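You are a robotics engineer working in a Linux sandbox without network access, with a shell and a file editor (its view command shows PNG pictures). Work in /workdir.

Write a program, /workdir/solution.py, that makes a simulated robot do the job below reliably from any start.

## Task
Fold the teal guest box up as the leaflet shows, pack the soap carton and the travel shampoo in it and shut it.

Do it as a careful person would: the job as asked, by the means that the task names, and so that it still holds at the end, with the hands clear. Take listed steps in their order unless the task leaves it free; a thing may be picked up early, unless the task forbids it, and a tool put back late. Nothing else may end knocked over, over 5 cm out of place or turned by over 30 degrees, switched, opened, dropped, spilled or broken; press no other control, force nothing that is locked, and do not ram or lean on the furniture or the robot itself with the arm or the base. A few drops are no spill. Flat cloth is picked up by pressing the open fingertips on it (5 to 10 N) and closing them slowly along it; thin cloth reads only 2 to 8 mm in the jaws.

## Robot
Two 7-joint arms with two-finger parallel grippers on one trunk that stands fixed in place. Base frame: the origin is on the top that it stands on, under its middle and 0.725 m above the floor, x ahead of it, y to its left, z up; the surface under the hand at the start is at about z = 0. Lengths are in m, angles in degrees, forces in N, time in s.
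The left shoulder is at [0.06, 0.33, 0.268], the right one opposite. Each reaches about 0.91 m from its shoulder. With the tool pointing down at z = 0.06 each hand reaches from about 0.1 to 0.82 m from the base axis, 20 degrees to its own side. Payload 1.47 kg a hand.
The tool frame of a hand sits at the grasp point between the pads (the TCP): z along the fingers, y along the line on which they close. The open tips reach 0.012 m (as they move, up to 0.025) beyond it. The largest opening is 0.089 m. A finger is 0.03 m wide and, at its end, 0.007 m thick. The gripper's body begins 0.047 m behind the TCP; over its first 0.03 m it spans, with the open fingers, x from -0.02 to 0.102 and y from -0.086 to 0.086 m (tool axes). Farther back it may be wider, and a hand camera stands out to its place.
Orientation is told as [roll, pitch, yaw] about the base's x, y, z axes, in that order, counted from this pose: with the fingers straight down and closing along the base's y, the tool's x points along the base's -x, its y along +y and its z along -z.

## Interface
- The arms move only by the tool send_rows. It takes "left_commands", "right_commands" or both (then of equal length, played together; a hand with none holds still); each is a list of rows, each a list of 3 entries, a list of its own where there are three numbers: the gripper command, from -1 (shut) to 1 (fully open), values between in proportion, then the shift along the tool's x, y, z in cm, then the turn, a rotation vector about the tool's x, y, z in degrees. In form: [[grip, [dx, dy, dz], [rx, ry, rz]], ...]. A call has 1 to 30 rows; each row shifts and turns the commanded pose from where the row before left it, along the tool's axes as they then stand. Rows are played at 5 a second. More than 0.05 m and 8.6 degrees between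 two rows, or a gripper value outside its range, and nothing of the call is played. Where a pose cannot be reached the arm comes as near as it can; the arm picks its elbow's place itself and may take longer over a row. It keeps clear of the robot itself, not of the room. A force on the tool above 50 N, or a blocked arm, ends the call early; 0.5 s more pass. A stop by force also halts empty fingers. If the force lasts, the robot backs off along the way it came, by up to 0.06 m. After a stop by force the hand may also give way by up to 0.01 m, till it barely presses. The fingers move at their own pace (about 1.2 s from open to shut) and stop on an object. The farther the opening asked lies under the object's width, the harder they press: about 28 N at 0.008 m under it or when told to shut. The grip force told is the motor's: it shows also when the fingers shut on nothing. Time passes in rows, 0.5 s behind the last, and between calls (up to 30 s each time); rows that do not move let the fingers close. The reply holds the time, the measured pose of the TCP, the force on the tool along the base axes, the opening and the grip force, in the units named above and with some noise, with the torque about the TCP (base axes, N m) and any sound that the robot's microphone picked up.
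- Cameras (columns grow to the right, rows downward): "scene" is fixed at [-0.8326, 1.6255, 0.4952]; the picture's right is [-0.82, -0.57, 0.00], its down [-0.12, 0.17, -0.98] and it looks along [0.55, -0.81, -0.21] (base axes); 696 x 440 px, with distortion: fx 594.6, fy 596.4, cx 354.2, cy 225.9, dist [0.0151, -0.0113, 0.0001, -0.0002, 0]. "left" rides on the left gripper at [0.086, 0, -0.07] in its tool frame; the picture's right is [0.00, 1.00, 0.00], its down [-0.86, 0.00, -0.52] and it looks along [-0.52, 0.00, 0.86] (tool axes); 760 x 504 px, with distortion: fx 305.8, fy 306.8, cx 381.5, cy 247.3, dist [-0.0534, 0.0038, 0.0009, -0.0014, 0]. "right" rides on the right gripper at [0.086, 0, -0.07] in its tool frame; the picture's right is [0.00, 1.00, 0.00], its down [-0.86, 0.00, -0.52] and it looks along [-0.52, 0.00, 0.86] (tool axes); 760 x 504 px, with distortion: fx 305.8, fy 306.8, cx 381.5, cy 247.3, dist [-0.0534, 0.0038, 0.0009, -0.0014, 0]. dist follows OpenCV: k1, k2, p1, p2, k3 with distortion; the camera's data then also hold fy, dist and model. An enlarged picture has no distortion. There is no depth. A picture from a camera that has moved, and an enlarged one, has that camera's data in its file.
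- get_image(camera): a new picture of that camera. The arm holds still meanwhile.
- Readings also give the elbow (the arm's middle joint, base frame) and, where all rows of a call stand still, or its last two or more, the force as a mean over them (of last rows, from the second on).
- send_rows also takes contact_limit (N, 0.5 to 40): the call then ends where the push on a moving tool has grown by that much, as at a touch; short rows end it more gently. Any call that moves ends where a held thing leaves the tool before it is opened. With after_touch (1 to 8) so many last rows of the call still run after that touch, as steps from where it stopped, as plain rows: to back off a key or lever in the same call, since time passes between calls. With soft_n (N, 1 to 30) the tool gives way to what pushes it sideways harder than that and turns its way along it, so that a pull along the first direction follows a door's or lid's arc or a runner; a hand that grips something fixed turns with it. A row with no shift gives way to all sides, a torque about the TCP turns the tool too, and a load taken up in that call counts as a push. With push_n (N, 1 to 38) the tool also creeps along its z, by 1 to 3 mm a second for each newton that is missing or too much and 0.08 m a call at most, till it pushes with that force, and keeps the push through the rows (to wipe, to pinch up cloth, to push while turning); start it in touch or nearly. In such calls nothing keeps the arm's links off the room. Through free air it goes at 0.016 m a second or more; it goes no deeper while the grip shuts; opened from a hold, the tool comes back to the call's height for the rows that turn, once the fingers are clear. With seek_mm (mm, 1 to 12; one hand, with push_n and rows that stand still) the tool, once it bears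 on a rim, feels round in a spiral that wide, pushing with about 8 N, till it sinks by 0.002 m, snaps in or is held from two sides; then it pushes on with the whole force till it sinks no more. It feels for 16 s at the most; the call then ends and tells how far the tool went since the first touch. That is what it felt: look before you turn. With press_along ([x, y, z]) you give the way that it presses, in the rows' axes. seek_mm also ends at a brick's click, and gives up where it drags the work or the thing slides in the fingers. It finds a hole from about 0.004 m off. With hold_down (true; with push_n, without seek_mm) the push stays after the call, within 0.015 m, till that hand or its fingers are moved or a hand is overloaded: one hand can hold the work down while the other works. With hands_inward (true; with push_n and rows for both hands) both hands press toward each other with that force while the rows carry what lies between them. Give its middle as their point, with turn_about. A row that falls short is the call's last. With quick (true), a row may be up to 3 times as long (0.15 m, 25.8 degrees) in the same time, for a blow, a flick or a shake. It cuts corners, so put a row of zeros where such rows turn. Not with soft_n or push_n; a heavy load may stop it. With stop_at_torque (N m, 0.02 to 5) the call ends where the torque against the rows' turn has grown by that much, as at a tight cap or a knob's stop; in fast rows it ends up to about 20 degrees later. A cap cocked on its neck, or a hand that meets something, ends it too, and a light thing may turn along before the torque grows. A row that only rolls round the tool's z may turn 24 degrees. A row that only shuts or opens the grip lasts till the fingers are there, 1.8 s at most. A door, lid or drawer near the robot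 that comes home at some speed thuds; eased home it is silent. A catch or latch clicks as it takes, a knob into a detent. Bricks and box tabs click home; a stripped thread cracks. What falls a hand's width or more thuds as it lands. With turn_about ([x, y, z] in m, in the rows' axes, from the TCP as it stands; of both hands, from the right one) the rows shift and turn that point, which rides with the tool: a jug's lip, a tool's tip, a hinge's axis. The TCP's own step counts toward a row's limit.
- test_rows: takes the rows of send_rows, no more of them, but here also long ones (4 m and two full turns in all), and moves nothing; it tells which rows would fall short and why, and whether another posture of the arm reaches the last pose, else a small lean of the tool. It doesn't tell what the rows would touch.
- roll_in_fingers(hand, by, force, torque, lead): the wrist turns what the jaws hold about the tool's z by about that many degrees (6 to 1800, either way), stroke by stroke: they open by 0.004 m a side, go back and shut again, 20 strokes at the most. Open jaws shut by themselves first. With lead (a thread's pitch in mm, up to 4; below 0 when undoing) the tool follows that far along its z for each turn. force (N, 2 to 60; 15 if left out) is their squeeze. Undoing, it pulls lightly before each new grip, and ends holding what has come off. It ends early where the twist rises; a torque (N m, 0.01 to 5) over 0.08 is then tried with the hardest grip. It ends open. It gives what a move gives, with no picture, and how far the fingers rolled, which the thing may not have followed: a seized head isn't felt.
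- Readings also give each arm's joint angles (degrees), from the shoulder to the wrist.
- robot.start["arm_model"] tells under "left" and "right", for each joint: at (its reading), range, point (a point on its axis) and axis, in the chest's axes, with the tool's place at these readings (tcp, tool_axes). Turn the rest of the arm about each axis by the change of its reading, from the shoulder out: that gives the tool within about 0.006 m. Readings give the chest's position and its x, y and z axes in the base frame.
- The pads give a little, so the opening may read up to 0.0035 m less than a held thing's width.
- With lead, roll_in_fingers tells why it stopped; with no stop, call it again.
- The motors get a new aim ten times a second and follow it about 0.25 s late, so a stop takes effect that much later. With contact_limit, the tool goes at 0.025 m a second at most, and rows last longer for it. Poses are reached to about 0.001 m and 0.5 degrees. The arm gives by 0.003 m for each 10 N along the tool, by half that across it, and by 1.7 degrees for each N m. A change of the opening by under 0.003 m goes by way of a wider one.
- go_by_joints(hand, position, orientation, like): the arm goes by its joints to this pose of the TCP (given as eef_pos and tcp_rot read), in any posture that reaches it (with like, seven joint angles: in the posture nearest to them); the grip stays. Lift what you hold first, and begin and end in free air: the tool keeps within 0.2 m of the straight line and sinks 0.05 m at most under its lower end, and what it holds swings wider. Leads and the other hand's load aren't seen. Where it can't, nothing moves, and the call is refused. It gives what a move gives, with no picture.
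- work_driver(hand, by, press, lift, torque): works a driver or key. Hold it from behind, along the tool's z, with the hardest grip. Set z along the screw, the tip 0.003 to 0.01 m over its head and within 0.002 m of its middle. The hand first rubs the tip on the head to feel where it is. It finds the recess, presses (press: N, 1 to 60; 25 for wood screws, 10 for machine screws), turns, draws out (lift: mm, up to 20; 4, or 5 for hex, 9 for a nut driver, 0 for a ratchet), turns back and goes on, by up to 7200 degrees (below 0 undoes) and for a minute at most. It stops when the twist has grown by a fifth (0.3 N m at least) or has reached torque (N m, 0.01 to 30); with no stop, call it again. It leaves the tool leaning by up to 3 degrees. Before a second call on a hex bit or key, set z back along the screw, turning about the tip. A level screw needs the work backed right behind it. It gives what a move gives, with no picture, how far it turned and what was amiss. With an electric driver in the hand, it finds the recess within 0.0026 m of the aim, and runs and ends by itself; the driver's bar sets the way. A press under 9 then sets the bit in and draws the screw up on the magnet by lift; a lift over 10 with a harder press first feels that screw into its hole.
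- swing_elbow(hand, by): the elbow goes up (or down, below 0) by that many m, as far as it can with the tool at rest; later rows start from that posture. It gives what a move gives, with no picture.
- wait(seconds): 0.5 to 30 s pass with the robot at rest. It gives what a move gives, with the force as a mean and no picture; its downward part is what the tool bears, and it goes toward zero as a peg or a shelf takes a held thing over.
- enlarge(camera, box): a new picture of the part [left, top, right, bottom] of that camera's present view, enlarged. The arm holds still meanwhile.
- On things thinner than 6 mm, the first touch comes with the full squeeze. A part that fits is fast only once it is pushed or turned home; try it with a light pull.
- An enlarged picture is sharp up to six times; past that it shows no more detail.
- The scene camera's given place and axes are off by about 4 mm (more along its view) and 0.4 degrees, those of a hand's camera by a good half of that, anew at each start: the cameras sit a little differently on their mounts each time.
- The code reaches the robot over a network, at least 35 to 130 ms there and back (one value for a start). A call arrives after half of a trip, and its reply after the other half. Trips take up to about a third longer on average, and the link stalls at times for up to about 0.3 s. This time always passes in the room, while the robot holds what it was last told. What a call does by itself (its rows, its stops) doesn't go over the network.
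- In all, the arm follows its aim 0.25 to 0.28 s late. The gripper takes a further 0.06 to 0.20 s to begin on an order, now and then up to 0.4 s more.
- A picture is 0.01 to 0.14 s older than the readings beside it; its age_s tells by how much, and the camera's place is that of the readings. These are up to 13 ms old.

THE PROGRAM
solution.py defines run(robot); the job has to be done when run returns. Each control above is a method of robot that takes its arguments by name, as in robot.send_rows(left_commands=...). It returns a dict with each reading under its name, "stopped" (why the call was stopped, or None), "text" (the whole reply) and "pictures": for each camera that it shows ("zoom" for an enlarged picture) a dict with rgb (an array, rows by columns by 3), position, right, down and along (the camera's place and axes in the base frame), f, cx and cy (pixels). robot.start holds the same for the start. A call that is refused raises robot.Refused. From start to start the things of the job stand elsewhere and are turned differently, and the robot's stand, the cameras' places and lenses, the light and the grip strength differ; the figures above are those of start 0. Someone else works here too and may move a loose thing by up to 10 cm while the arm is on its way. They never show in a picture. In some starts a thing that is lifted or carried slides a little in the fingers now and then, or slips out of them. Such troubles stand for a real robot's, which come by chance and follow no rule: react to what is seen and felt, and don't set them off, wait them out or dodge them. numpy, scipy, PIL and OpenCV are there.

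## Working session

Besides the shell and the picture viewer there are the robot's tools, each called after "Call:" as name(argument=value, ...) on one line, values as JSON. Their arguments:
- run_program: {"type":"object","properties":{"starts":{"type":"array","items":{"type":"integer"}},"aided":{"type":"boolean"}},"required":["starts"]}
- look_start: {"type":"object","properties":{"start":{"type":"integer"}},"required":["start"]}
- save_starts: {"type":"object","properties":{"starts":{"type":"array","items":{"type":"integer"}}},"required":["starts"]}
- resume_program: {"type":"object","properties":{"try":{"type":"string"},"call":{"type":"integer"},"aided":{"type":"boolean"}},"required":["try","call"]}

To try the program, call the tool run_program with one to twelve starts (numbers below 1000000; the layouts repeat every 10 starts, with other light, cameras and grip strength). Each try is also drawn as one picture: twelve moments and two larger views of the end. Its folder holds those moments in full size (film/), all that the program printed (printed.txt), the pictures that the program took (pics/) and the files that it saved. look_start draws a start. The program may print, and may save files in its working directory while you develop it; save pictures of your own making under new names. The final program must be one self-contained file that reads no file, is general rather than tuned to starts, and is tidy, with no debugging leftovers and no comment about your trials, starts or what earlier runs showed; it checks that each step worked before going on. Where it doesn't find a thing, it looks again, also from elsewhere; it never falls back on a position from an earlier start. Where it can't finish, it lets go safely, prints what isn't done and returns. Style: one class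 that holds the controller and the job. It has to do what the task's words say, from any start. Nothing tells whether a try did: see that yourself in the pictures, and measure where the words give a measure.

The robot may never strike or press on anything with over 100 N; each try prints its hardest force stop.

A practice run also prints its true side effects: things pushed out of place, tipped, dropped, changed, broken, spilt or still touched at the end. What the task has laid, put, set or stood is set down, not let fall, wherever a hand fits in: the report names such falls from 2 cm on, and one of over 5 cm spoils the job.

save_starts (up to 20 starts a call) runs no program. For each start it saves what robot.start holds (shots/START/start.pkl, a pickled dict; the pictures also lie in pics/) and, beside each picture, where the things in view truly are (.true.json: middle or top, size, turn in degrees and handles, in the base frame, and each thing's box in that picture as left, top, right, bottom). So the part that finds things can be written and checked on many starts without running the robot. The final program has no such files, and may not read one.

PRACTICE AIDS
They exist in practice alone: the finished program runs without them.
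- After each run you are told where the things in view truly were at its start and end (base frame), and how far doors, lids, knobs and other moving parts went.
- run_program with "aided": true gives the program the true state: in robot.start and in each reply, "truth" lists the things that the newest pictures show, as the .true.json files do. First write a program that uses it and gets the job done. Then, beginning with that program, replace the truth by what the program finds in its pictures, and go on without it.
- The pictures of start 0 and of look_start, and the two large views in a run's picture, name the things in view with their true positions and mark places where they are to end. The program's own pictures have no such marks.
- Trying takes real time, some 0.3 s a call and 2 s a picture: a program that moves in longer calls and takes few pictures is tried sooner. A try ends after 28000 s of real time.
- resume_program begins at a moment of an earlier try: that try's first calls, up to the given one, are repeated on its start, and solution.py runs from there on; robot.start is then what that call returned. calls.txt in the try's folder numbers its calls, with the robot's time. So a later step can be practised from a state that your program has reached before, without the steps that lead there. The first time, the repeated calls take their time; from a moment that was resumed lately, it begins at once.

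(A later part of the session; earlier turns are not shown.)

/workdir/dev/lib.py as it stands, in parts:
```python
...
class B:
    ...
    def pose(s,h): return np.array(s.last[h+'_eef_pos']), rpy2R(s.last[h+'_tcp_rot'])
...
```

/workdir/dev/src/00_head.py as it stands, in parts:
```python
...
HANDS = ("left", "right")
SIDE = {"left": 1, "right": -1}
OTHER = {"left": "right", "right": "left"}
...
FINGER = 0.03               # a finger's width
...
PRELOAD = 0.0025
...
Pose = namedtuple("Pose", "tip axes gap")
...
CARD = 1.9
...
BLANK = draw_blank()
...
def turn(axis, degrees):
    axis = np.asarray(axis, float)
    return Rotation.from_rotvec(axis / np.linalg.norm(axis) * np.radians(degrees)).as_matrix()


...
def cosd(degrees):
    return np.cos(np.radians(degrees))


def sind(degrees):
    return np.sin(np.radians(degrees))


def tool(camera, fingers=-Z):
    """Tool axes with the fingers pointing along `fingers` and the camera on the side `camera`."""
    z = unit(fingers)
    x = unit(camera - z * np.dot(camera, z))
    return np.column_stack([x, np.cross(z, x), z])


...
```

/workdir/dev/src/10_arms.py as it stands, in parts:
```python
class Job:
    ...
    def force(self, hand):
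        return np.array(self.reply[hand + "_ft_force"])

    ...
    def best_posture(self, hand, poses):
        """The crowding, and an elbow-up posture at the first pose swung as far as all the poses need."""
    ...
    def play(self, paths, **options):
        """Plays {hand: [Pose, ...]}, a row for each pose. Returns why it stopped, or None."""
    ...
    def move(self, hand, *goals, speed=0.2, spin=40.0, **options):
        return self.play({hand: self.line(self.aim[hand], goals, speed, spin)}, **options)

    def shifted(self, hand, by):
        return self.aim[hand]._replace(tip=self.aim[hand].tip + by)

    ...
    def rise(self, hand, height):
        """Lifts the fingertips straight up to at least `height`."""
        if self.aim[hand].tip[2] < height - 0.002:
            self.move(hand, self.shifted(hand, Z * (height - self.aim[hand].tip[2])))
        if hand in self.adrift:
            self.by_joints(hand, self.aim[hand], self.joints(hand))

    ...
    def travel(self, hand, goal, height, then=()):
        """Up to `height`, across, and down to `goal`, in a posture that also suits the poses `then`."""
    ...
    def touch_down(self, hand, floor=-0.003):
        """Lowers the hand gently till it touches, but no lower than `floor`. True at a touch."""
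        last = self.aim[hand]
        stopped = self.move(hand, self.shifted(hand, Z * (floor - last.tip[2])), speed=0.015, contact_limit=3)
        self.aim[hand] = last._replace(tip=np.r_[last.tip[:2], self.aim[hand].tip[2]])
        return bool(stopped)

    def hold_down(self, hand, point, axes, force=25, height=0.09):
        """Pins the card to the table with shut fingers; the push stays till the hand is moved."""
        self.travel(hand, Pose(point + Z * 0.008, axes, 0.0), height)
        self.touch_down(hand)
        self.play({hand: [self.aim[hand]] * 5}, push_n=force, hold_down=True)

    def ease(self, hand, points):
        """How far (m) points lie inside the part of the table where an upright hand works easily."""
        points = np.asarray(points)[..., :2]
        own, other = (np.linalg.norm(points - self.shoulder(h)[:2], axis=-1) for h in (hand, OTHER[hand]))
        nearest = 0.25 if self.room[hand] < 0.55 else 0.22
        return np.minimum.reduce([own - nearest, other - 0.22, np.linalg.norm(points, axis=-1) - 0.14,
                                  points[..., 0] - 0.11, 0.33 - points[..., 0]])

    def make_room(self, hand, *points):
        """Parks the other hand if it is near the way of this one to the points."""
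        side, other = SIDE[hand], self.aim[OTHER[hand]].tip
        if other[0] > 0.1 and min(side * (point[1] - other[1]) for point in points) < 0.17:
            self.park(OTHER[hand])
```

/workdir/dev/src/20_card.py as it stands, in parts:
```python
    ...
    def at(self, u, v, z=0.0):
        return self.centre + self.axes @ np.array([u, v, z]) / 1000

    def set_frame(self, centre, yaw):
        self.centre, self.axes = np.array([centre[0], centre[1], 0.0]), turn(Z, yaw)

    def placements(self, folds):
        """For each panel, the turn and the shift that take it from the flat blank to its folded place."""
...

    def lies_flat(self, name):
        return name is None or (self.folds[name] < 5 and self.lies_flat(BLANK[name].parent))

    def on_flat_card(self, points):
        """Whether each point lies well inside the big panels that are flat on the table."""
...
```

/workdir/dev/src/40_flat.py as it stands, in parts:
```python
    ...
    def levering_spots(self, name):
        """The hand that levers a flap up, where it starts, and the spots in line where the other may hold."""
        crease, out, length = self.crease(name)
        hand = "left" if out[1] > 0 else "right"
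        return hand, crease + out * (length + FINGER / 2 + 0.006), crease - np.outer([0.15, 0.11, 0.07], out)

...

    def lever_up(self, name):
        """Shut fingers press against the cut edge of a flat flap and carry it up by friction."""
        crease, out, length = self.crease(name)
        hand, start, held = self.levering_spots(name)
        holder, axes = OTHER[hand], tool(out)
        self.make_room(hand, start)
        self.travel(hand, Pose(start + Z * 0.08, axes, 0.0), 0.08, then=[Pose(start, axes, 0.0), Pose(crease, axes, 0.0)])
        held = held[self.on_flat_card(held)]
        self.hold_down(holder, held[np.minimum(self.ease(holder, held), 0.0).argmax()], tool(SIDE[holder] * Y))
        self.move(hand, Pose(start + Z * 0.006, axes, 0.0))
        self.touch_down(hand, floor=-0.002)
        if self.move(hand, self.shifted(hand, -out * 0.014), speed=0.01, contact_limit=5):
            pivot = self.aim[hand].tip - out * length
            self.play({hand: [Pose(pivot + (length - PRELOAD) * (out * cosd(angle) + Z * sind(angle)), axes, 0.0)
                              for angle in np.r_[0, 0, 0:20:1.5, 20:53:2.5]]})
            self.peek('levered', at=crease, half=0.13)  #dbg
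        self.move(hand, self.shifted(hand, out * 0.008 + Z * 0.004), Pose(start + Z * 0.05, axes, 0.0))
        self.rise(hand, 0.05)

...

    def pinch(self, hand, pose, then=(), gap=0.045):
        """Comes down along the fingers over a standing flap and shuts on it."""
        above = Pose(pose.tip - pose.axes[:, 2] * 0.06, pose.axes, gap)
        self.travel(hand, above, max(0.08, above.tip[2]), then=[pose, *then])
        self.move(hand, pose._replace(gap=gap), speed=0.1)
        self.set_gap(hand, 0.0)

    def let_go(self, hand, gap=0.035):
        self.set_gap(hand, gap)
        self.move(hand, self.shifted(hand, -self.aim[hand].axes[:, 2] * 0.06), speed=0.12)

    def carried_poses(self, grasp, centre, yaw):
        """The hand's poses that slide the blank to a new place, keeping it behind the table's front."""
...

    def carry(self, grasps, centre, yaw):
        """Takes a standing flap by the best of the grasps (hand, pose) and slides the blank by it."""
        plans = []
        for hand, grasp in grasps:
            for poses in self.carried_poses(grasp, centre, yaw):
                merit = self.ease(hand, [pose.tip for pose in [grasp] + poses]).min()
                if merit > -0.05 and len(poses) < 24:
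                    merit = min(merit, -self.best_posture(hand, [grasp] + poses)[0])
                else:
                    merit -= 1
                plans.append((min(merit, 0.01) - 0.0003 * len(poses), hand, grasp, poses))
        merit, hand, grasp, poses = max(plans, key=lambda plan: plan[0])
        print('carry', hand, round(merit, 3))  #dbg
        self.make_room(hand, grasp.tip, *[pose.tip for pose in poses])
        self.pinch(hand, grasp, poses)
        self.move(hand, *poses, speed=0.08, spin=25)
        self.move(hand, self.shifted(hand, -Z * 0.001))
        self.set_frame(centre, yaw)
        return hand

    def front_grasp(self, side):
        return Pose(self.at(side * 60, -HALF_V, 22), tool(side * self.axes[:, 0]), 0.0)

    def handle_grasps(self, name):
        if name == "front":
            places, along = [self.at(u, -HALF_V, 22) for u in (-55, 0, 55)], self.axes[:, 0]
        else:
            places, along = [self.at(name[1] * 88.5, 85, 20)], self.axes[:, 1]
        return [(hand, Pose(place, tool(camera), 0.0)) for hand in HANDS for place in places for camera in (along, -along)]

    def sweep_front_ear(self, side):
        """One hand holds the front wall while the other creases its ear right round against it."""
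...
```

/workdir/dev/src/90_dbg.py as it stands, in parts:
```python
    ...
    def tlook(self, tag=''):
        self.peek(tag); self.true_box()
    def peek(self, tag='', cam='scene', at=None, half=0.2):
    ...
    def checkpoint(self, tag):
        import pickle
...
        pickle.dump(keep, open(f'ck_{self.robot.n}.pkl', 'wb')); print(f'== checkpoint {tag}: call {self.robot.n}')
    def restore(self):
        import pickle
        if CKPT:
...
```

```bash
cd /workdir && cat dev/src/50_walls.py dev/src/60_items.py dev/src/90_dbg.py dev/e.py dev/build.py
```

```text
    # ------------------------------------------------------------------ setting up the walls

    def ear_grasp(self, side, wall, lean):
        """A pinch on a back ear with the back wall at the angle `wall` and the hand leaning forward."""
        along, up = 27, 24
        tip = self.at(side * 88.5, HALF_V + along * cosd(wall) - up * sind(wall), CARD / 2 + along * sind(wall) + up * cosd(wall))
        return Pose(tip, turn(self.axes[:, 0], lean) @ tool(-self.axes[:, 1]), 0.0)

    def raise_back(self, side):
        """Swings the back wall up by its ears, hand over hand. The hand opposite `side` keeps hold."""
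        first, second = HANDS[side < 0], HANDS[side > 0]
        lower = [self.ear_grasp(side, wall, wall - 15) for wall in range(0, 46, 5)]
        upper = [self.ear_grasp(-side, wall, wall - 70) for wall in range(45, 91, 5)]
        self.pinch(first, lower[0], lower, gap=0.035)
        self.move(first, *lower[1:], spin=20)
        self.peek('back45')  #dbg
        self.pinch(second, upper[0], upper, gap=0.035)
        self.let_go(first)
        self.move(second, *upper[1:], spin=20)

    def straddle(self, side, outer, lean, gap):
        """A pose over a side wall, given the outer fingertip's place (u, z) and the lean outward."""
        half = 500 * gap
        tip = self.at(side * (outer[0] - half * cosd(lean)), 0, outer[1] + half * sind(lean))
        return Pose(tip, turn(self.axes[:, 1], side * lean) @ tool(-self.axes[:, 1]), gap)

    def roll_side(self, side):
        """One finger raises the outer wall; the other presses the inner wall down till its tabs lock."""
        hand, poses = HANDS[side < 0], []
        for angle in np.linspace(12, 90, 14):
            lean = np.interp(angle, [12, 60], [15, 28])
            slope = min(angle, 90 - lean) if angle > 90 - lean else 90 - lean
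            back = angle if angle > 90 - lean else slope
            u = HALF_U + WALL * cosd(angle) - 11 * cosd(back) + 1.0
            z = CARD / 2 + WALL * sind(angle) - 11 * sind(back)
            poses.append(self.straddle(side, (u, max(z, 3)), lean, OPEN))
        entry = [self.straddle(side, (172, z), 15, OPEN) for z in (85, 30)] + [self.straddle(side, (160, 3), 15, OPEN)]
        outside = HALF_U + CARD / 2 + 0.5
        closing = [self.straddle(side, (outside, z), lean, gap) for z, lean, gap in
                   ((47, 28, 0.048), (45, 14, 0.045), (41, 0, 0.039), (28, 0, 0.026), (22, 0, 0.014))]
        shut = self.straddle(side, (HALF_U - 2.4, 22), 0, 0.0)
        self.travel(hand, entry[0], 0.1, then=entry[1:] + poses + closing)
        self.move(hand, *entry[1:], speed=0.08)
        self.peek('entry', at=self.at(side * 90, 0, 30), half=0.13)  #dbg
        self.move(hand, *poses, speed=0.04)
        self.peek('outer up', at=self.at(side * 90, 0, 30), half=0.13)  #dbg
        self.move(hand, *closing[:3], speed=0.04, spin=20)
        self.peek('pressed', at=self.at(side * 90, 0, 30), half=0.13)  #dbg
        self.move(hand, *closing[3:], shut, shut, shut, shut, speed=0.03)
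        self.peek('shut', at=self.at(side * 90, 0, 30), half=0.13)  #dbg
        self.let_go(hand, 0.03)

    # ------------------------------------------------------------------ soap and shampoo

    def item_grasps(self, name):
        """Grasps across an item's width as (hand, pose), the easiest first."""
        centre, yaw = self.items[name]
        along, plans = turn(Z, yaw) @ X, []
        for hand in HANDS:
            if SIDE[hand] * centre[1] < -0.3:
                continue
            for camera in (along, -along):
                for lean in (0, 15, -15, 30, -30):
                    axes = turn(np.cross(Z, along), lean) @ tool(camera)
                    pose = Pose(np.r_[centre[:2], 0.005 + FINGER / 2 * abs(sind(lean))], axes, ITEMS[name][1] + 0.03)
                    wrist = pose.tip - axes[:, 2] * 0.3
                    own, other = (np.linalg.norm((wrist - self.shoulder(h))[:2]) for h in (hand, OTHER[hand]))
                    camera_at = pose.tip + axes @ [0.1, 0, -0.1]
                    bodies = [np.linalg.norm((camera_at - self.shoulder(h))[:2]) - 0.13 for h in HANDS]
                    merit = min(own - 0.22, other - 0.22, *bodies, np.linalg.norm(camera_at[:2]) - 0.1,
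                                np.linalg.norm(wrist[:2] + 0.04 * X[:2]) - 0.14, 0.002 * (160 - abs(self.wrist_angle(hand, pose))), 0.02)
                    plans.append((merit - 0.0004 * abs(lean) - 0.03 * own, hand, pose))
        plans.sort(key=lambda plan: -plan[0])
        print('grasps', [(round(p[0], 3), p[1]) for p in plans[:3]])  #dbg
        return [plan[1:] for plan in plans]

    def pick(self, name):
        hand, grasp = self.item_grasps(name)[0]
        self.make_room(hand, grasp.tip)
        self.travel(hand, grasp._replace(tip=grasp.tip + Z * 0.05), 0.1, then=[grasp])
        self.move(hand, grasp, speed=0.08)
        self.set_gap(hand, ITEMS[name][1] - 0.01)
        self.rise(hand, 0.1)
        return hand, grasp

    def set_down(self, name, hand, grasp, place, along):
        """Puts the held item down at `place` with its length along `along`."""
        poses = []
        for direction in (along, -along):
            axes = turn(Z, heading(direction) - heading(grasp.axes[:, 0])) @ grasp.axes
            poses.append(Pose(place + Z * grasp.tip[2], axes, self.aim[hand].gap))
        pose = min(poses, key=lambda pose: abs(self.wrist_angle(hand, pose)))
        self.make_room(hand, place)
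        self.travel(hand, pose._replace(tip=pose.tip + Z * 0.008), 0.1)
        self.touch_down(hand, floor=pose.tip[2] - 0.004)
        self.set_gap(hand, ITEMS[name][1] + 0.012)
        self.rise(hand, 0.1)
        self.items[name] = place, heading(along)

    def put_aside(self, name):
        hand, grasp = self.pick(name)
        self.set_down(name, hand, grasp, np.array([0.27, SIDE[hand] * 0.345, 0.0]), Y)

    # ---- dev only
    def dbg_init(self):
        import time, pickle
        np.set_printoptions(precision=4, suppress=True, linewidth=200)
        self.t0 = time.time(); self.shots = []; self.truth = {}; self.verbose = True
        self.scene = self.robot.start.get('pictures', {}).get('scene'); self.press = ''
        job = self
        class Count:
            def __init__(s, r): s.r = r; s.start = r.start; s.Refused = r.Refused; s.n = CALL0
            def __getattr__(s, k):
                f = getattr(s.r, k)
                def g(**kw):
                    s.n += 1; r = f(**kw); job.note(r); return r
                return g
        self.robot = Count(self.robot); self.note(self.robot.start)
    def note(self, r):
        for t in r.get('truth', []): self.truth[t['name'].replace('teal guest box ', '')] = t
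        for l in r.get('text', '').split('\n'):
            if l.startswith('hardest press') and l != self.press: self.press = l; print('!!!!', l)
    def dbg_row(self, paths, options):
        import time, sys
        f = sys._getframe(1); names = []
        while f and len(names) < 3:
            if f.f_code.co_name not in ('play', 'move', '<lambda>', 'run'): names.append(f.f_code.co_name)
            f = f.f_back
            if f and f.f_code.co_name == 'run': break
        for h in paths:
            m = self.measured(h, self.aim[h].gap); e = 1000 * (m.tip - self.aim[h].tip)
            ea = np.degrees(np.linalg.norm(Rotation.from_matrix(m.axes.T @ self.aim[h].axes).as_rotvec()))
            loc = '' if self.centre is None else np.round(1000 * self.axes.T @ (m.tip - self.centre), 1)
            c = self.crowding(h, self.joints(h))
            self.log(f"[{self.robot.n} {self.reply['clock']:.0f}s] {'<'.join(names)} {h[0]} p={m.tip.round(3)} b={loc} e={e.round(1)}/{ea:.0f} F={self.reply[h+'_ft_force']} w={1000*self.width(h):.1f}"
                  + (f" CROWD{c.argmax()}={c.max():.3f}" if c.max() > 0.004 and c.argmax() < 8 else '') + f" j={self.joints(h)[[1, 2, 6]].round().astype(int)}" , (self.reply['stopped'] or '').replace('the force on the tool changed by as much as was asked', 'touch').split(';')[0].split('(the read')[0][11:90],
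                  *[l for l in self.reply['text'].split('\n') if any(w in l for w in ('sound', 'short', 'heard', 'click'))])
    def log(self, *a):
        t = ' '.join(str(x) for x in a)
        with open('log.txt', 'a') as f: f.write(t + '\n')
        if t.startswith('   <') or 'blocked' in t or 'short' in t or 'sound' in t or '50 N' in t or 'CROWD' in t: print(t[:230])
    def true_box(self):
        t = self.truth['teal guest box']; self.set_frame(t['centre'], t['yaw'])
        for k, n in (('soap', 'soap carton'), ('shampoo', 'travel shampoo')):
            if n in self.truth: self.items[k] = np.array(self.truth[n]['centre']), self.truth[n]['yaw']
        names = {'front wall': 'front', 'back wall': 'back', 'lid': 'lid', 'tuck flap': 'tuck'}
        for w, s in (('left', -1), ('right', 1)):
            for a, b in (('front ear',) * 2, ('back ear',) * 2, ('outer wall', 'outer'), ('wall top', 'rim'), ('inner wall', 'inner'), ('lid wing', 'wing')): names[w + ' ' + a] = (b, s)
        for n, k in names.items():
            if n in self.truth: self.folds[k] = self.truth[n]['now']
    def look(self): self.tlook('look')
    def tlook(self, tag=''):
        self.peek(tag); self.true_box()
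    def peek(self, tag='', cam='scene', at=None, half=0.2):
        if cam == 'scene':
            if self.scene is None: self.scene = self.robot.get_image(camera='scene')['pictures']['scene']
            c = self.scene; P = self.at(0, 0, 40) if at is None else at
            d = P - np.array(c['position']); z = d @ c['along']; q = (c['f'] * (d @ c['right']) / z + c['cx'], c['f'] * (d @ c['down']) / z + c['cy'])
            w = half * c['f'] / np.linalg.norm(d); H, W = c['rgb'].shape[:2]
            r = self.robot.enlarge(camera='scene', box=[int(x) for x in (max(0, q[0] - w), max(0, q[1] - w * .63), min(W, q[0] + w), min(H, q[1] + w * .63))]); rgb = r['pictures']['zoom']['rgb']
        else:
            r = self.robot.get_image(camera=cam); rgb = r['pictures'][cam]['rgb']
        self.show(rgb, tag); self.angles(r, tag)
    def angles(self, r, tag=''):
        o = []
        for t in sorted(r.get('truth', []), key=lambda t: t['name']):
            n = t['name'].split()
            if 'now' in t and abs(t['now']) > 1.5: o.append(''.join(w[0] for w in n[3:]).upper() + ('g' if n[-1] == 'wing' else '') + f"={t['now']:.0f}")
            if t['name'] == 'teal guest box': o.insert(0, f"box={t['centre']} yaw={t['yaw']} tilt={t['tilt']}")
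        self.log(f'   <{self.robot.n}> {tag}:', ' '.join(o))
    def show(self, rgb, tag):
        from PIL import Image
        im = cv2.resize(np.ascontiguousarray(rgb), (500, 316), interpolation=cv2.INTER_AREA); cv2.putText(im, f'{self.robot.n} {tag}', (5, 20), 0, 0.6, (255, 0, 0), 2); self.shots.append(im)
        k = (len(self.shots) - 1) // 12; ims = self.shots[12 * k:]; ims = ims + [ims[0] * 0] * (-len(ims) % 3)
        Image.fromarray(np.vstack([np.hstack(ims[i:i + 3]) for i in range(0, len(ims), 3)])).save(f'sheet{k}.png')
    def checkpoint(self, tag):
        import pickle
        keep = {k: v for k, v in self.__dict__.items() if k not in ('robot', 'shots', 't0')}; keep['aim'] = {h: tuple(p) for h, p in self.aim.items()}
        pickle.dump(keep, open(f'ck_{self.robot.n}.pkl', 'wb')); print(f'== checkpoint {tag}: call {self.robot.n}')
    def restore(self):
        import pickle
        if CKPT:
            keep = pickle.load(open(CKPT, 'rb')); self.__dict__.update(keep); self.robot.n = CALL0; self.aim = {h: Pose(*p) for h, p in self.aim.items()}

import os, traceback
def run(robot):
    j=Job(robot); j.true_box()
    try:
        for k in range(3):
            hand,grasp=j.pick('soap')
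            if j.width(hand)>0.047: break
            j.tlook('missed')
        j.set_down('soap', hand, grasp, np.array([0.27, SIDE[hand] * 0.345, 0.0]), Y)
        name=j.bring_within_reach()
        j.checkpoint('dragged')
        j.lever_up('front'); j.tlook('lifted'); assert j.folds['front']>10
        j.push_over('front',138); j.tlook('front'); assert j.folds['front']>60
        for h in HANDS: j.rise(h,0.08)
        j.checkpoint('front')
        hand=j.carry(j.handle_grasps('front'),np.array([0.29,0.025,0]),90); j.let_go(hand)
        j.tlook('carried'); j.checkpoint('carried')
        for s in (1,-1):
            holder=HANDS[s>0]; j.make_room(holder,j.front_grasp(-s).tip); j.pinch(holder,j.front_grasp(-s)); j.sweep_front_ear(s); j.let_go(holder); j.tlook('ear')
        j.checkpoint('front ears')
        for n in (('back ear',1),('inner',1),('back ear',-1),('inner',-1)):
            j.lever_up(n); j.tlook('lifted'); j.push_over(n,165 if n[0]=='back ear' else 176); j.tlook(str(n))
        for h in HANDS: j.rise(h,0.08)
        j.checkpoint('flat done')
    except Exception: traceback.print_exc(file=__import__('sys').stdout)
#!/usr/bin/env python3
"""build.py main.py [try call] : dev build;  build.py --final : final build"""
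import sys,glob,os,re
os.chdir('/workdir')
final=sys.argv[1]=='--final'
out=''
for f in sorted(glob.glob('dev/src/[0-8]*.py')): out+=open(f).read()
if final:
    out=''.join(l for l in out.splitlines(True) if not l.rstrip().endswith('#dbg'))
    out=out.rstrip('\n')+'\n\n\ndef run(robot):\n    Job(robot).do()\n'
else:
    out+=open('dev/src/90_dbg.py').read()
    ck,c0='',0
    if len(sys.argv)>2:
        c0=int(sys.argv[3]); ck=f'/workdir/runs/{sys.argv[2]}/ck_{c0}.pkl'; assert os.path.exists(ck),ck
    out+=f'\nCKPT={ck!r}; CALL0={c0}\n'+open(sys.argv[1]).read()
open('solution.py','w').write(out); compile(out,'solution.py','exec'); print(len(out.splitlines()),'lines')
```

View /workdir/runs/022_start1/sheet0.png

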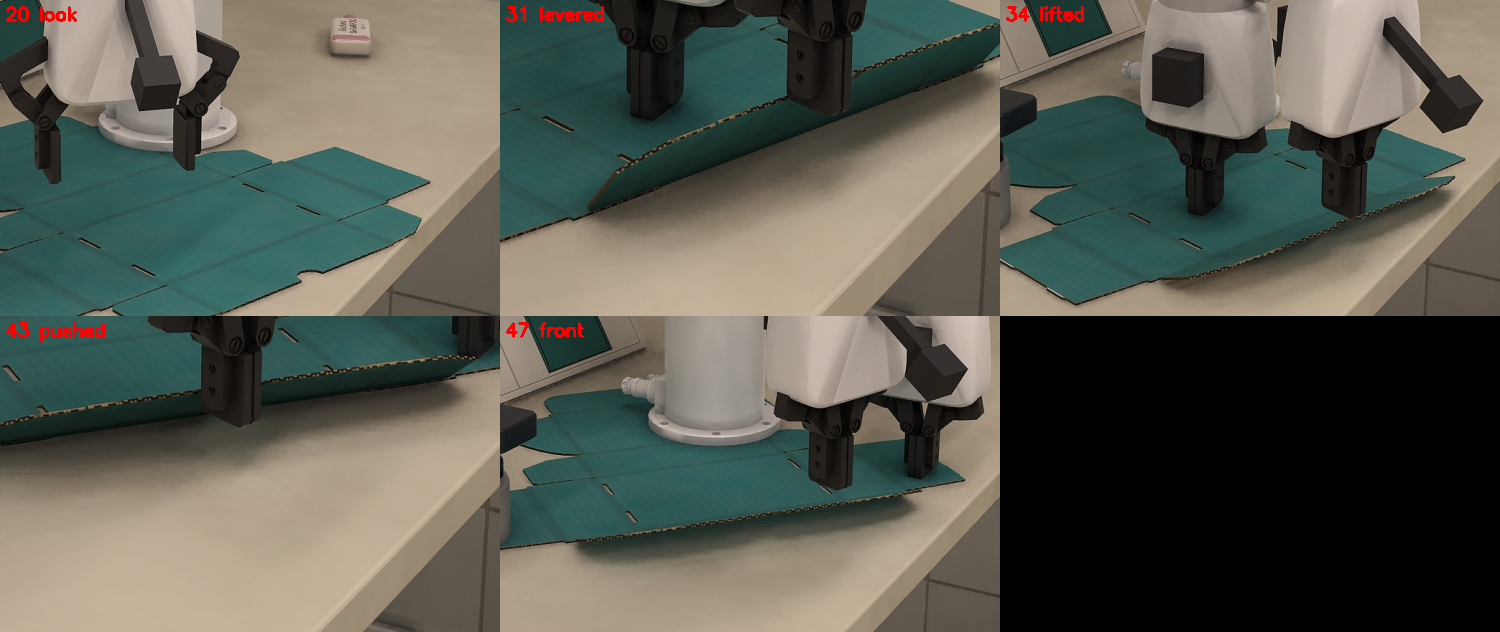

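```bash
cd /workdir && python3 - <<'EOF'
import re
p='dev/src/40_flat.py'; s=open(p).read()
a=s.index('    def lever_up(self'); b=s.index('    def pinch(self')
s=s[:a]+'''    def fold_flap(self, name, angle):
        """Shut fingers carry a flap's cut edge up by friction and push it over while the other hand holds."""
        crease, out, length = self.crease(name)
        hand, start, held = self.levering_spots(name)
        holder, held = OTHER[hand], held[self.on_flat_card(held)]
        spot = held[np.minimum(self.ease(holder, held), 0.0).argmax()]

        def corner_at(reach, height):
            """The fingertips' inner edge at this place, with the hand leaning away from the other if need be."""
            room = np.dot(crease - spot, out) + reach + FINGER / 2
            axes = turn(np.cross(Z, out), np.clip((0.13 - room) / 0.0017, 0, 28)) @ tool(out)
            return Pose(crease + out * reach + Z * height + axes[:, 0] * FINGER / 2, axes, 0.0)

        begin = min(self.folds[name], 50)
        edge, overlap = length * cosd(begin), min(length * sind(begin), 0.008)
        first, radius = corner_at(edge + 0.006, max(length * sind(begin) - overlap, 0.006)), length - 0.02
        over = [corner_at(radius * cosd(a) + CARD / 2000 * sind(a), radius * sind(a) + CARD / 2000 * (1 - cosd(a)))
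                for a in np.linspace(90, angle, 2 + int((angle - 90) / 10))]
        self.make_room(hand, start)
        self.travel(hand, Pose(start + Z * 0.08, tool(out), 0.0), 0.08, then=[first, *over])
        if np.linalg.norm(self.aim[holder].tip - spot) > 0.01:
            self.hold_down(holder, spot, tool(SIDE[holder] * Y))
        self.move(hand, first)
        if begin < 14:
            self.touch_down(hand, floor=-0.002)
        if self.move(hand, self.shifted(hand, -out * 0.014), speed=0.01, contact_limit=5) or begin >= 14:
            reach = np.dot(self.aim[hand].tip - crease, out) - FINGER / 2
            slack = np.clip(reach - edge, -0.008, 0.006) if begin < 14 else 0.0
            low = self.aim[hand].tip[2] - length * sind(begin) * (begin >= 14)
            arc = [((length - PRELOAD) * cosd(a) + slack, (length - PRELOAD) * sind(a) + low)
                   for a in np.r_[0, 0, 0:20:1.5, 20:53:2.5]]
            rising = [corner_at(*point) for point in arc if point[0] < reach]
            if rising:
                self.play({hand: rising})
            self.move(hand, *over, speed=0.05, contact_limit=9)
            self.peek('pushed', at=crease, half=0.13)  #dbg
            self.move(hand, *over[-2::-1], corner_at(edge * 0.8, radius), speed=0.08)
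        self.move(hand, Pose(start + Z * 0.08, tool(out), 0.0), speed=0.12)
        self.rise(hand, 0.08)

'''+s[b:]
s=s.replace("def pinch(self, hand, pose, then=(), gap=0.045):","def pinch(self, hand, pose, then=(), gap=0.05):")
a=s.index('    def carry(self'); b=s.index('    def front_grasp(self')
s=s[:a]+'''    def carry(self, name, centre, yaw):
        """Takes a raised flap in the fingers, stands it upright and slides the blank by it. Returns the hand."""
        plans = []
        for hand, grasp in self.handle_grasps(name):
            for poses in self.carried_poses(grasp, centre, yaw):
                poses = [self.swung(grasp, name, np.clip(self.folds[name] - 90, -25, 0)), grasp] + poses
                merit = self.ease(hand, [pose.tip for pose in poses]).min()
                if merit > -0.05 and len(poses) < 26:
                    merit = min(merit, -self.best_posture(hand, poses)[0])
                else:
                    merit -= 1
                plans.append((min(merit, 0.01) - 0.0003 * len(poses), hand, poses))
        merit, hand, poses = max(plans, key=lambda plan: plan[0])
        print('carry', hand, round(merit, 3))  #dbg
        self.make_room(hand, *[pose.tip for pose in poses])
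        self.pinch(hand, poses[0], poses[1:], gap=0.06)
        self.peek('pinched', at=poses[0].tip, half=0.13)  #dbg
        self.move(hand, *poses[1:], speed=0.08, spin=25)
        self.move(hand, self.shifted(hand, -Z * 0.001))
        self.set_frame(centre, yaw)
        return hand

    def overfold(self, hand, name, angle):
        """Tilts the upright flap in the fingers over to `angle` and back."""
        poses = [self.swung(self.aim[hand], name, by) for by in np.linspace(0, angle - 90, 7)]
        self.move(hand, *poses[1:], spin=25)
        self.peek('tilted', at=poses[0].tip, half=0.13)  #dbg
        self.move(hand, *poses[-2::-1])

'''+s[b:]
open(p,'w').write(s)
p='dev/src/20_card.py'; s=open(p).read()
s=s.replace('''    def lies_flat(self''','''    def swung(self, pose, name, degrees):
        """A pose carried along by a panel as it folds on by `degrees`."""
        frame, origin = self.placements(self.folds)[BLANK[name].parent]
        pivot = self.at(*(frame @ BLANK[name].crease + origin))
        step = turn(self.axes @ frame @ np.cross(BLANK[name].out, Z), degrees)
        return Pose(pivot + step @ (pose.tip - pivot), step @ pose.axes, pose.gap)

    def lies_flat(self''')
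open(p,'w').write(s)
EOF
cat > dev/e.py <<'EOF'

import os, traceback
def run(robot):
    j=Job(robot); j.restore()
    try:
        j.fold_flap('front',95); j.tlook('front'); assert j.folds['front']>35
        for h in HANDS: j.rise(h,0.08)
        j.checkpoint('front')
        hand=j.carry('front',np.array([0.29,0.025,0]),90); j.overfold(hand,'front',138); j.let_go(hand)
        j.tlook('carried'); j.checkpoint('carried')
        for s in (1,-1):
            holder=HANDS[s>0]; j.make_room(holder,j.front_grasp(-s).tip); j.pinch(holder,j.front_grasp(-s)); j.sweep_front_ear(s); j.let_go(holder); j.tlook('ear')
        j.checkpoint('front ears')
        for n in (('back ear',1),('inner',1),('back ear',-1),('inner',-1)):
            j.fold_flap(n,160 if n[0]=='back ear' else 176); j.tlook(str(n))
        for h in HANDS: j.rise(h,0.08)
        j.checkpoint('flat done')
    except Exception: traceback.print_exc(file=__import__('sys').stdout)
EOF
python3 dev/build.py dev/e.py 022_start1 20
```

```text
794 lines
```

Call:
resume_program(try="022_start1", call=20, aided=true)

```text
start 1: the program ran to its end; ended at 66 s after 16 calls; force stops 0; side effects: guestbox is still touched; picture: runs/023_start1/film.png
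truly, at the start (base frame, m): teal guest box middle [0.199, 0.208, 0.001], turned 73.0 degrees; soap carton middle [0.16, -0.071, 0.012], turned 161.0 degrees; teal guest box inside top [0.195, 0.209, 0.002], turned 73.0 degrees; travel shampoo middle [0.102, 0.669, 0.011], turned 112.0 degrees; teal guest box front wall middle [0.282, 0.182, 0.001], turned to 0.0 degrees (shut 90.0, open 0.0); teal guest box left front ear middle [0.246, 0.074, 0.001], turned to -0.0 degrees (shut 90.0, open 0.0); teal guest box right front ear middle [0.315, 0.292, 0.001], turned to -0.0 degrees (shut 90.0, open 0.0); teal guest box left outer wall middle [0.163, 0.094, 0.001], turned to -0.0 degrees (shut 90.0, open 0.0); teal guest box left wall top middle [0.153, 0.064, 0.001], turned to 0.0 degrees (shut 90.0, open 0.0); teal guest box left inner wall middle [0.144, 0.034, 0.001], turned to 0.0 degrees (shut 90.0, open 0.0); teal guest box right outer wall middle [0.234, 0.323, 0.001], turned to -0.0 degrees (shut 90.0, open 0.0); teal guest box right wall top middle [0.244, 0.353, 0.001], turned to 0.0 degrees (shut 90.0, open 0.0)
truly, at the end (base frame, m): teal guest box middle [0.191, 0.144, 0.001], turned 70.0 degrees; soap carton middle [0.269, -0.346, 0.012], turned 90.0 degrees; teal guest box inside top [0.187, 0.145, 0.002], turned 70.0 degrees; travel shampoo middle [0.102, 0.669, 0.011], turned 112.0 degrees; teal guest box left outer wall middle [0.151, 0.031, 0.001], turned to 0.0 degrees (shut 90.0, open 0.0); teal guest box back wall middle [0.108, 0.174, 0.001], turned to 0.0 degrees (shut 90.0, open 0.0); teal guest box front wall middle [0.273, 0.115, 0.001], turned to 0.8 degrees (shut 90.0, open 0.0); teal guest box left back ear middle [0.072, 0.065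, 0.001], turned to 0.0 degrees (shut 90.0, open 0.0); teal guest box left wall top middle [0.14, 0.002, 0.001], turned to 0.4 degrees (shut 90.0, open 0.0); teal guest box left front ear middle [0.233, 0.008, 0.001], turned to 0.0 degrees (shut 90.0, open 0.0); teal guest box left inner wall middle [0.13, -0.027, 0.001], turned to -0.0 degrees (shut 90.0, open 0.0); teal guest box right outer wall middle [0.231, 0.257, 0.001], turned to 0.0 degrees (shut 90.0, open 0.0); teal guest box lid middle [0.027, 0.203, 0.001], turned to -0.0 degrees (shut 90.0, open 0.0); teal guest box right back ear middle [0.149, 0.281, 0.001], turned to 0.0 degrees (shut 90.0, open 0.0); teal guest box right front ear middle [0.31, 0.223, 0.001], turned to 0.0 degrees (shut 90.0, open 0.0); teal guest box left lid wing middle [-0.01, 0.105, 0.001], turned to 0.0 degrees (shut 90.0, open 0.0)
truly, parts that move: teal guest box front wall turns from 90 (shut) to 0 (open) degrees: 0 at the start, 0 to 0.8 on the way, 0.8 at the end; teal guest box left front ear turns from 90 (shut) to 0 (open) degrees: -0 at the start, -0 to -0 on the way, 0 at the end; teal guest box right front ear turns from 90 (shut) to 0 (open) degrees: -0 at the start, -0 to -0 on the way, 0 at the end; teal guest box left outer wall turns from 90 (shut) to 0 (open) degrees: -0 at the start, -0 to -0 on the way, 0 at the end; teal guest box left wall top turns from 90 (shut) to 0 (open) degrees: 0 at the start, 0 to 0.4 on the way, 0.4 at the end; teal guest box left inner wall turns from 90 (shut) to 0 (open) degrees: 0 at the start, 0 to 0 on the way, -0 at the end; teal guest box right outer wall turns from 90 (shut) to 0 (open) degrees: -0 at the start, -0 to -0 on the way, 0 at the end; teal guest box right wall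 top turns from 90 (shut) to 0 (open) degrees: 0 at the start, 0 to 0 on the way, 0 at the end
   <32> pushed: box=[0.191, 0.144, 0.001] yaw=70.0 tilt=0
   <36> front: box=[0.191, 0.144, 0.001] yaw=70.0 tilt=0
Traceback (most recent call last):
  File "solution.py", line 782, in run
    j.fold_flap('front',95); j.tlook('front'); assert j.folds['front']>35
                                                      ^^^^^^^^^^^^^^^^^^^
AssertionError
```

```bash
cd /workdir && cat runs/023_start1/log.txt | cut -c1-200
```

```text
[21 37s] travel<fold_flap r p=[0.308 0.063 0.079] b=[ -35.7 -138.    78.9] e=[-0.3 -0.7 -1.1]/0 F=[0.5, -0.4, 0.5] w=0.0 j=[ 9 -3 77] 
[22 41s] set_gap<travel<hold_down l p=[0.069 0.731 0.329] b=[509.6 315.7 328.6] e=[ 0.2  0.4 -0.2]/0 F=[0.7, 0.4, -0.3] w=0.3 j=[-15  -2  92] 
[23 44s] by_joints<travel<hold_down l p=[0.168 0.115 0.09 ] b=[-35.2  12.   90.1] e=[-0.4 -0.1  0.1]/0 F=[0.0, 0.0, -0.3] w=0.3 j=[-43  29 135] 
[24 45s] travel<hold_down<fold_flap l p=[0.169 0.114 0.009] b=[-35.7  10.8   9.2] e=[ 0.6 -1.   1.2]/0 F=[0.3, 0.2, -0.6] w=0.3 j=[-21  37 134] 
[25 47s] touch_down<hold_down<fold_flap l p=[0.168 0.116 0.002] b=[-34.6  12.    2. ] e=[-0.2  0.5  5. ]/0 F=[-1.0, 0.0, 1.3] w=0.3 j=[-19  37 134] row 4 (left hand): touch
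[26 48s] hold_down<fold_flap l p=[0.169 0.115 0.001] b=[-35.2  11.1   1.3] e=[ 0.5 -0.4 -0.7]/0 F=[-2.6, 8.2, 24.2] w=0.3 j=[-18  38 134] 
[27 50s] fold_flap r p=[0.309 0.063 0.006] b=[ -35.8 -139.     5.9] e=[ 0.6 -1.1 -0.1]/0 F=[-0.3, -0.5, -0.1] w=0.0 j=[19 -2 77] 
[28 52s] touch_down<fold_flap r p=[ 0.309  0.064 -0.   ] b=[ -34.8 -138.4   -0.3] e=[0.4 0.  1.7]/0 F=[-0.1, -0.8, 0.9] w=0.0 j=[20 -2 77] row 3 (right hand): touch
[29 53s] fold_flap r p=[ 0.305  0.065 -0.   ] b=[ -35.2 -133.6   -0.2] e=[ 9.  -3.5  0.1]/0 F=[0.3, -0.3, -0.1] w=0.0 j=[20 -2 77] row 5 (right hand): touch
[30 60s] fold_flap r p=[0.282 0.073 0.043] b=[ -35.3 -109.5   42.9] e=[ 0.3 -0.4 -0.1]/0 F=[-0.7, 0.0, 0.5] w=0.0 j=[14  1 72] 
[31 62s] fold_flap r p=[0.244 0.087 0.033] b=[-35.6 -69.3  33.2] e=[-0.  -0.6  0.6]/0 F=[-0.5, 0.7, -0.4] w=0.0 j=[20  7 50] 
   <32> pushed: box=[0.191, 0.144, 0.001] yaw=70.0 tilt=0
[33 64s] fold_flap r p=[0.293 0.069 0.04 ] b=[ -35.5 -121.1   39.7] e=[ 0.6 -0.8  1. ]/0 F=[0.9, 0.5, -0.9] w=0.0 j=[14 -1 80] 
[34 65s] fold_flap r p=[0.309 0.063 0.08 ] b=[ -35.9 -138.9   79.7] e=[ 0.5 -1.2 -0.3]/0 F=[0.3, 1.4, -0.1] w=0.0 j=[ 9 -2 78] 
[35 66s] by_joints<rise<fold_flap r p=[0.309 0.064 0.08 ] b=[ -34.9 -138.1   79.8] e=[ 0.2  0.1 -0.2]/0 F=[0.7, -1.1, -0.5] w=0.0 j=[ 9 -2 78] 
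   <36> front: box=[0.191, 0.144, 0.001] yaw=70.0 tilt=0
```

```bash
cd /workdir && python3 - <<'EOF'
p='dev/src/40_flat.py'; s=open(p).read()
a=s.index('        if self.move(hand, self.shifted(hand, -out * 0.014)'); b=s.index('            self.move(hand, *over, speed')
s=s[:a]+'''        if self.press_against(hand, -out, 0.016 if begin < 14 else 0.01) or begin >= 14:
            reach = np.dot(self.aim[hand].tip - crease, out) - FINGER / 2
            slack = reach - (length - PRELOAD) * cosd(begin) if begin < 14 else 0.0
            low = self.aim[hand].tip[2] - length * sind(begin) * (begin >= 14)
            arc = [((length - PRELOAD) * cosd(a) + slack, (length - PRELOAD) * sind(a) + low)
                   for a in np.r_[1.5:20:1.5, 20:53:2.5]]
            rising = [corner_at(*point) for point in arc if point[0] < reach + 0.001]
            if rising:
                self.play({hand: rising})
'''+s[b:]
open(p,'w').write(s)
p='dev/src/10_arms.py'; s=open(p).read()
s=s.replace('''    def hold_down(self''','''    def press_against(self, hand, direction, most, force=6.5):
        """Steps along `direction` till something pushes back with `force`. False if nothing does."""
        gone = 0.0
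        while gone < most:
            missing = force + np.dot(self.force(hand), direction)
            if missing < 0:
                return True
            step = np.clip(missing * 0.0004, 0.0006, 0.0025)
            self.play({hand: [self.shifted(hand, direction * step)] * 3})
            gone += step
        return False

    def hold_down(self''')
open(p,'w').write(s)
EOF
python3 dev/build.py dev/e.py 022_start1 20
```

```text
806 lines
```

Call:
resume_program(try="022_start1", call=20, aided=true)

```text
start 1: the program ran to its end; ended at 40 s after 3 calls; force stops 0; side effects: none; picture: runs/024_start1/film.png
truly, at the start (base frame, m): teal guest box middle [0.199, 0.208, 0.001], turned 73.0 degrees; soap carton middle [0.16, -0.071, 0.012], turned 161.0 degrees; teal guest box inside top [0.195, 0.209, 0.002], turned 73.0 degrees; travel shampoo middle [0.102, 0.669, 0.011], turned 112.0 degrees; teal guest box front wall middle [0.282, 0.182, 0.001], turned to 0.0 degrees (shut 90.0, open 0.0); teal guest box left front ear middle [0.246, 0.074, 0.001], turned to -0.0 degrees (shut 90.0, open 0.0); teal guest box right front ear middle [0.315, 0.292, 0.001], turned to -0.0 degrees (shut 90.0, open 0.0); teal guest box left outer wall middle [0.163, 0.094, 0.001], turned to -0.0 degrees (shut 90.0, open 0.0); teal guest box left wall top middle [0.153, 0.064, 0.001], turned to 0.0 degrees (shut 90.0, open 0.0); teal guest box left inner wall middle [0.144, 0.034, 0.001], turned to 0.0 degrees (shut 90.0, open 0.0); teal guest box right outer wall middle [0.234, 0.323, 0.001], turned to -0.0 degrees (shut 90.0, open 0.0); teal guest box right wall top middle [0.244, 0.353, 0.001], turned to 0.0 degrees (shut 90.0, open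 0.0)
truly, at the end (base frame, m): teal guest box middle [0.19, 0.146, 0.001], turned 70.0 degrees; soap carton middle [0.269, -0.346, 0.012], turned 90.0 degrees; teal guest box inside top [0.186, 0.147, 0.002], turned 70.0 degrees; travel shampoo middle [0.102, 0.669, 0.011], turned 112.0 degrees; teal guest box front wall middle [0.272, 0.116, 0.001], turned to 0.1 degrees (shut 90.0, open 0.0); teal guest box left front ear middle [0.232, 0.009, 0.001], turned to 0.0 degrees (shut 90.0, open 0.0); teal guest box right front ear middle [0.31, 0.224, 0.001], turned to 0.0 degrees (shut 90.0, open 0.0); teal guest box left outer wall middle [0.15, 0.033, 0.001], turned to -0.0 degrees (shut 90.0, open 0.0); teal guest box left wall top middle [0.139, 0.003, 0.001], turned to 0.4 degrees (shut 90.0, open 0.0); teal guest box left inner wall middle [0.129, -0.026, 0.001], turned to 0.0 degrees (shut 90.0, open 0.0); teal guest box right outer wall middle [0.231, 0.259, 0.001], turned to 0.0 degrees (shut 90.0, open 0.0); teal guest box back wall middle [0.108, 0.175, 0.001], turned to -0.0 degrees (shut 90.0, open 0.0); teal guest box right wall top middle [0.241, 0.288, 0.001], turned to 0.0 degrees (shut 90.0, open 0.0); teal guest box left back ear middle [0.071, 0.067, 0.001], turned to 0.0 degrees (shut 90.0, open 0.0); teal guest box right inner wall middle [0.252, 0.317, 0.001], turned to 0.0 degrees (shut 90.0, open 0.0); teal guest box right back ear middle [0.148, 0.282, 0.001], turned to 0.0 degrees (shut 90.0, open 0.0)
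truly, parts that move: teal guest box front wall turns from 90 (shut) to 0 (open) degrees: 0 at the start, 0 to 0.1 on the way, 0.1 at the end; teal guest box left front ear turns from 90 (shut) to 0 (open) degrees: -0 at the start, -0 to -0 on the way, 0 at the end; teal guest box right front ear turns from 90 (shut) to 0 (open) degrees: -0 at the start, -0 to -0 on the way, 0 at the end; teal guest box left outer wall turns from 90 (shut) to 0 (open) degrees: -0 at the start, -0 to -0 on the way, -0 at the end; teal guest box left wall top turns from 90 (shut) to 0 (open) degrees: 0 at the start, 0 to 0.4 on the way, 0.4 at the end; teal guest box left inner wall turns from 90 (shut) to 0 (open) degrees: 0 at the start, 0 to 0 on the way, 0 at the end; teal guest box right outer wall turns from 90 (shut) to 0 (open) degrees: -0 at the start, -0 to -0 on the way, 0 at the end; teal guest box right wall top turns from 90 (shut) to 0 (open) degrees: 0 at the start, 0 to 0 on the way, 0 at the end
Traceback (most recent call last):
  File "solution.py", line 794, in run
    j.fold_flap('front',95); j.tlook('front'); assert j.folds['front']>35
    ~~~~~~~~~~~^^^^^^^^^^^^
  File "solution.py", line 502, in fold_flap
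    self.hold_down(holder, spot, tool(SIDE[holder] * Y))
    ~~~~~~~~~~~~~~^^^^^^^^^^^^^^^^^^^^^^^^^^^^^^^^^^^^^^
  File "solution.py", line 357, in hold_down
    self.travel(hand, Pose(point + Z * 0.008, axes, 0.0), height)
    ~~~~~~~~~~~^^^^^^^^^^^^^^^^^^^^^^^^^^^^^^^^^^^^^^^^^^^^^^^^^^
  File "solution.py", line 326, in travel
    self.by_joints(hand, above, self.best_posture(hand, [above] + ahead)[1])
    ~~~~~~~~~~~~~~^^^^^^^^^^^^^^^^^^^^^^^^^^^^^^^^^^^^^^^^^^^^^^^^^^^^^^^^^^
  File "solution.py", line 307, in by_joints
    self.reply = self.robot.go_by_joints(hand=hand, position=tcp_of(pose).tolist(),
                 ~~~~~~~~~~~~~~~~~~~~~~~^^^^^^^^^^^^^^^^^^^^^^^^^^^^^^^^^^^^^^^^^^^
  File "solution.py", line 718, in g
    s.n += 1; r = f(**kw); job.note(r); return r
                  ~^^^^^^
Refused: it found no way there; nothing moved
```

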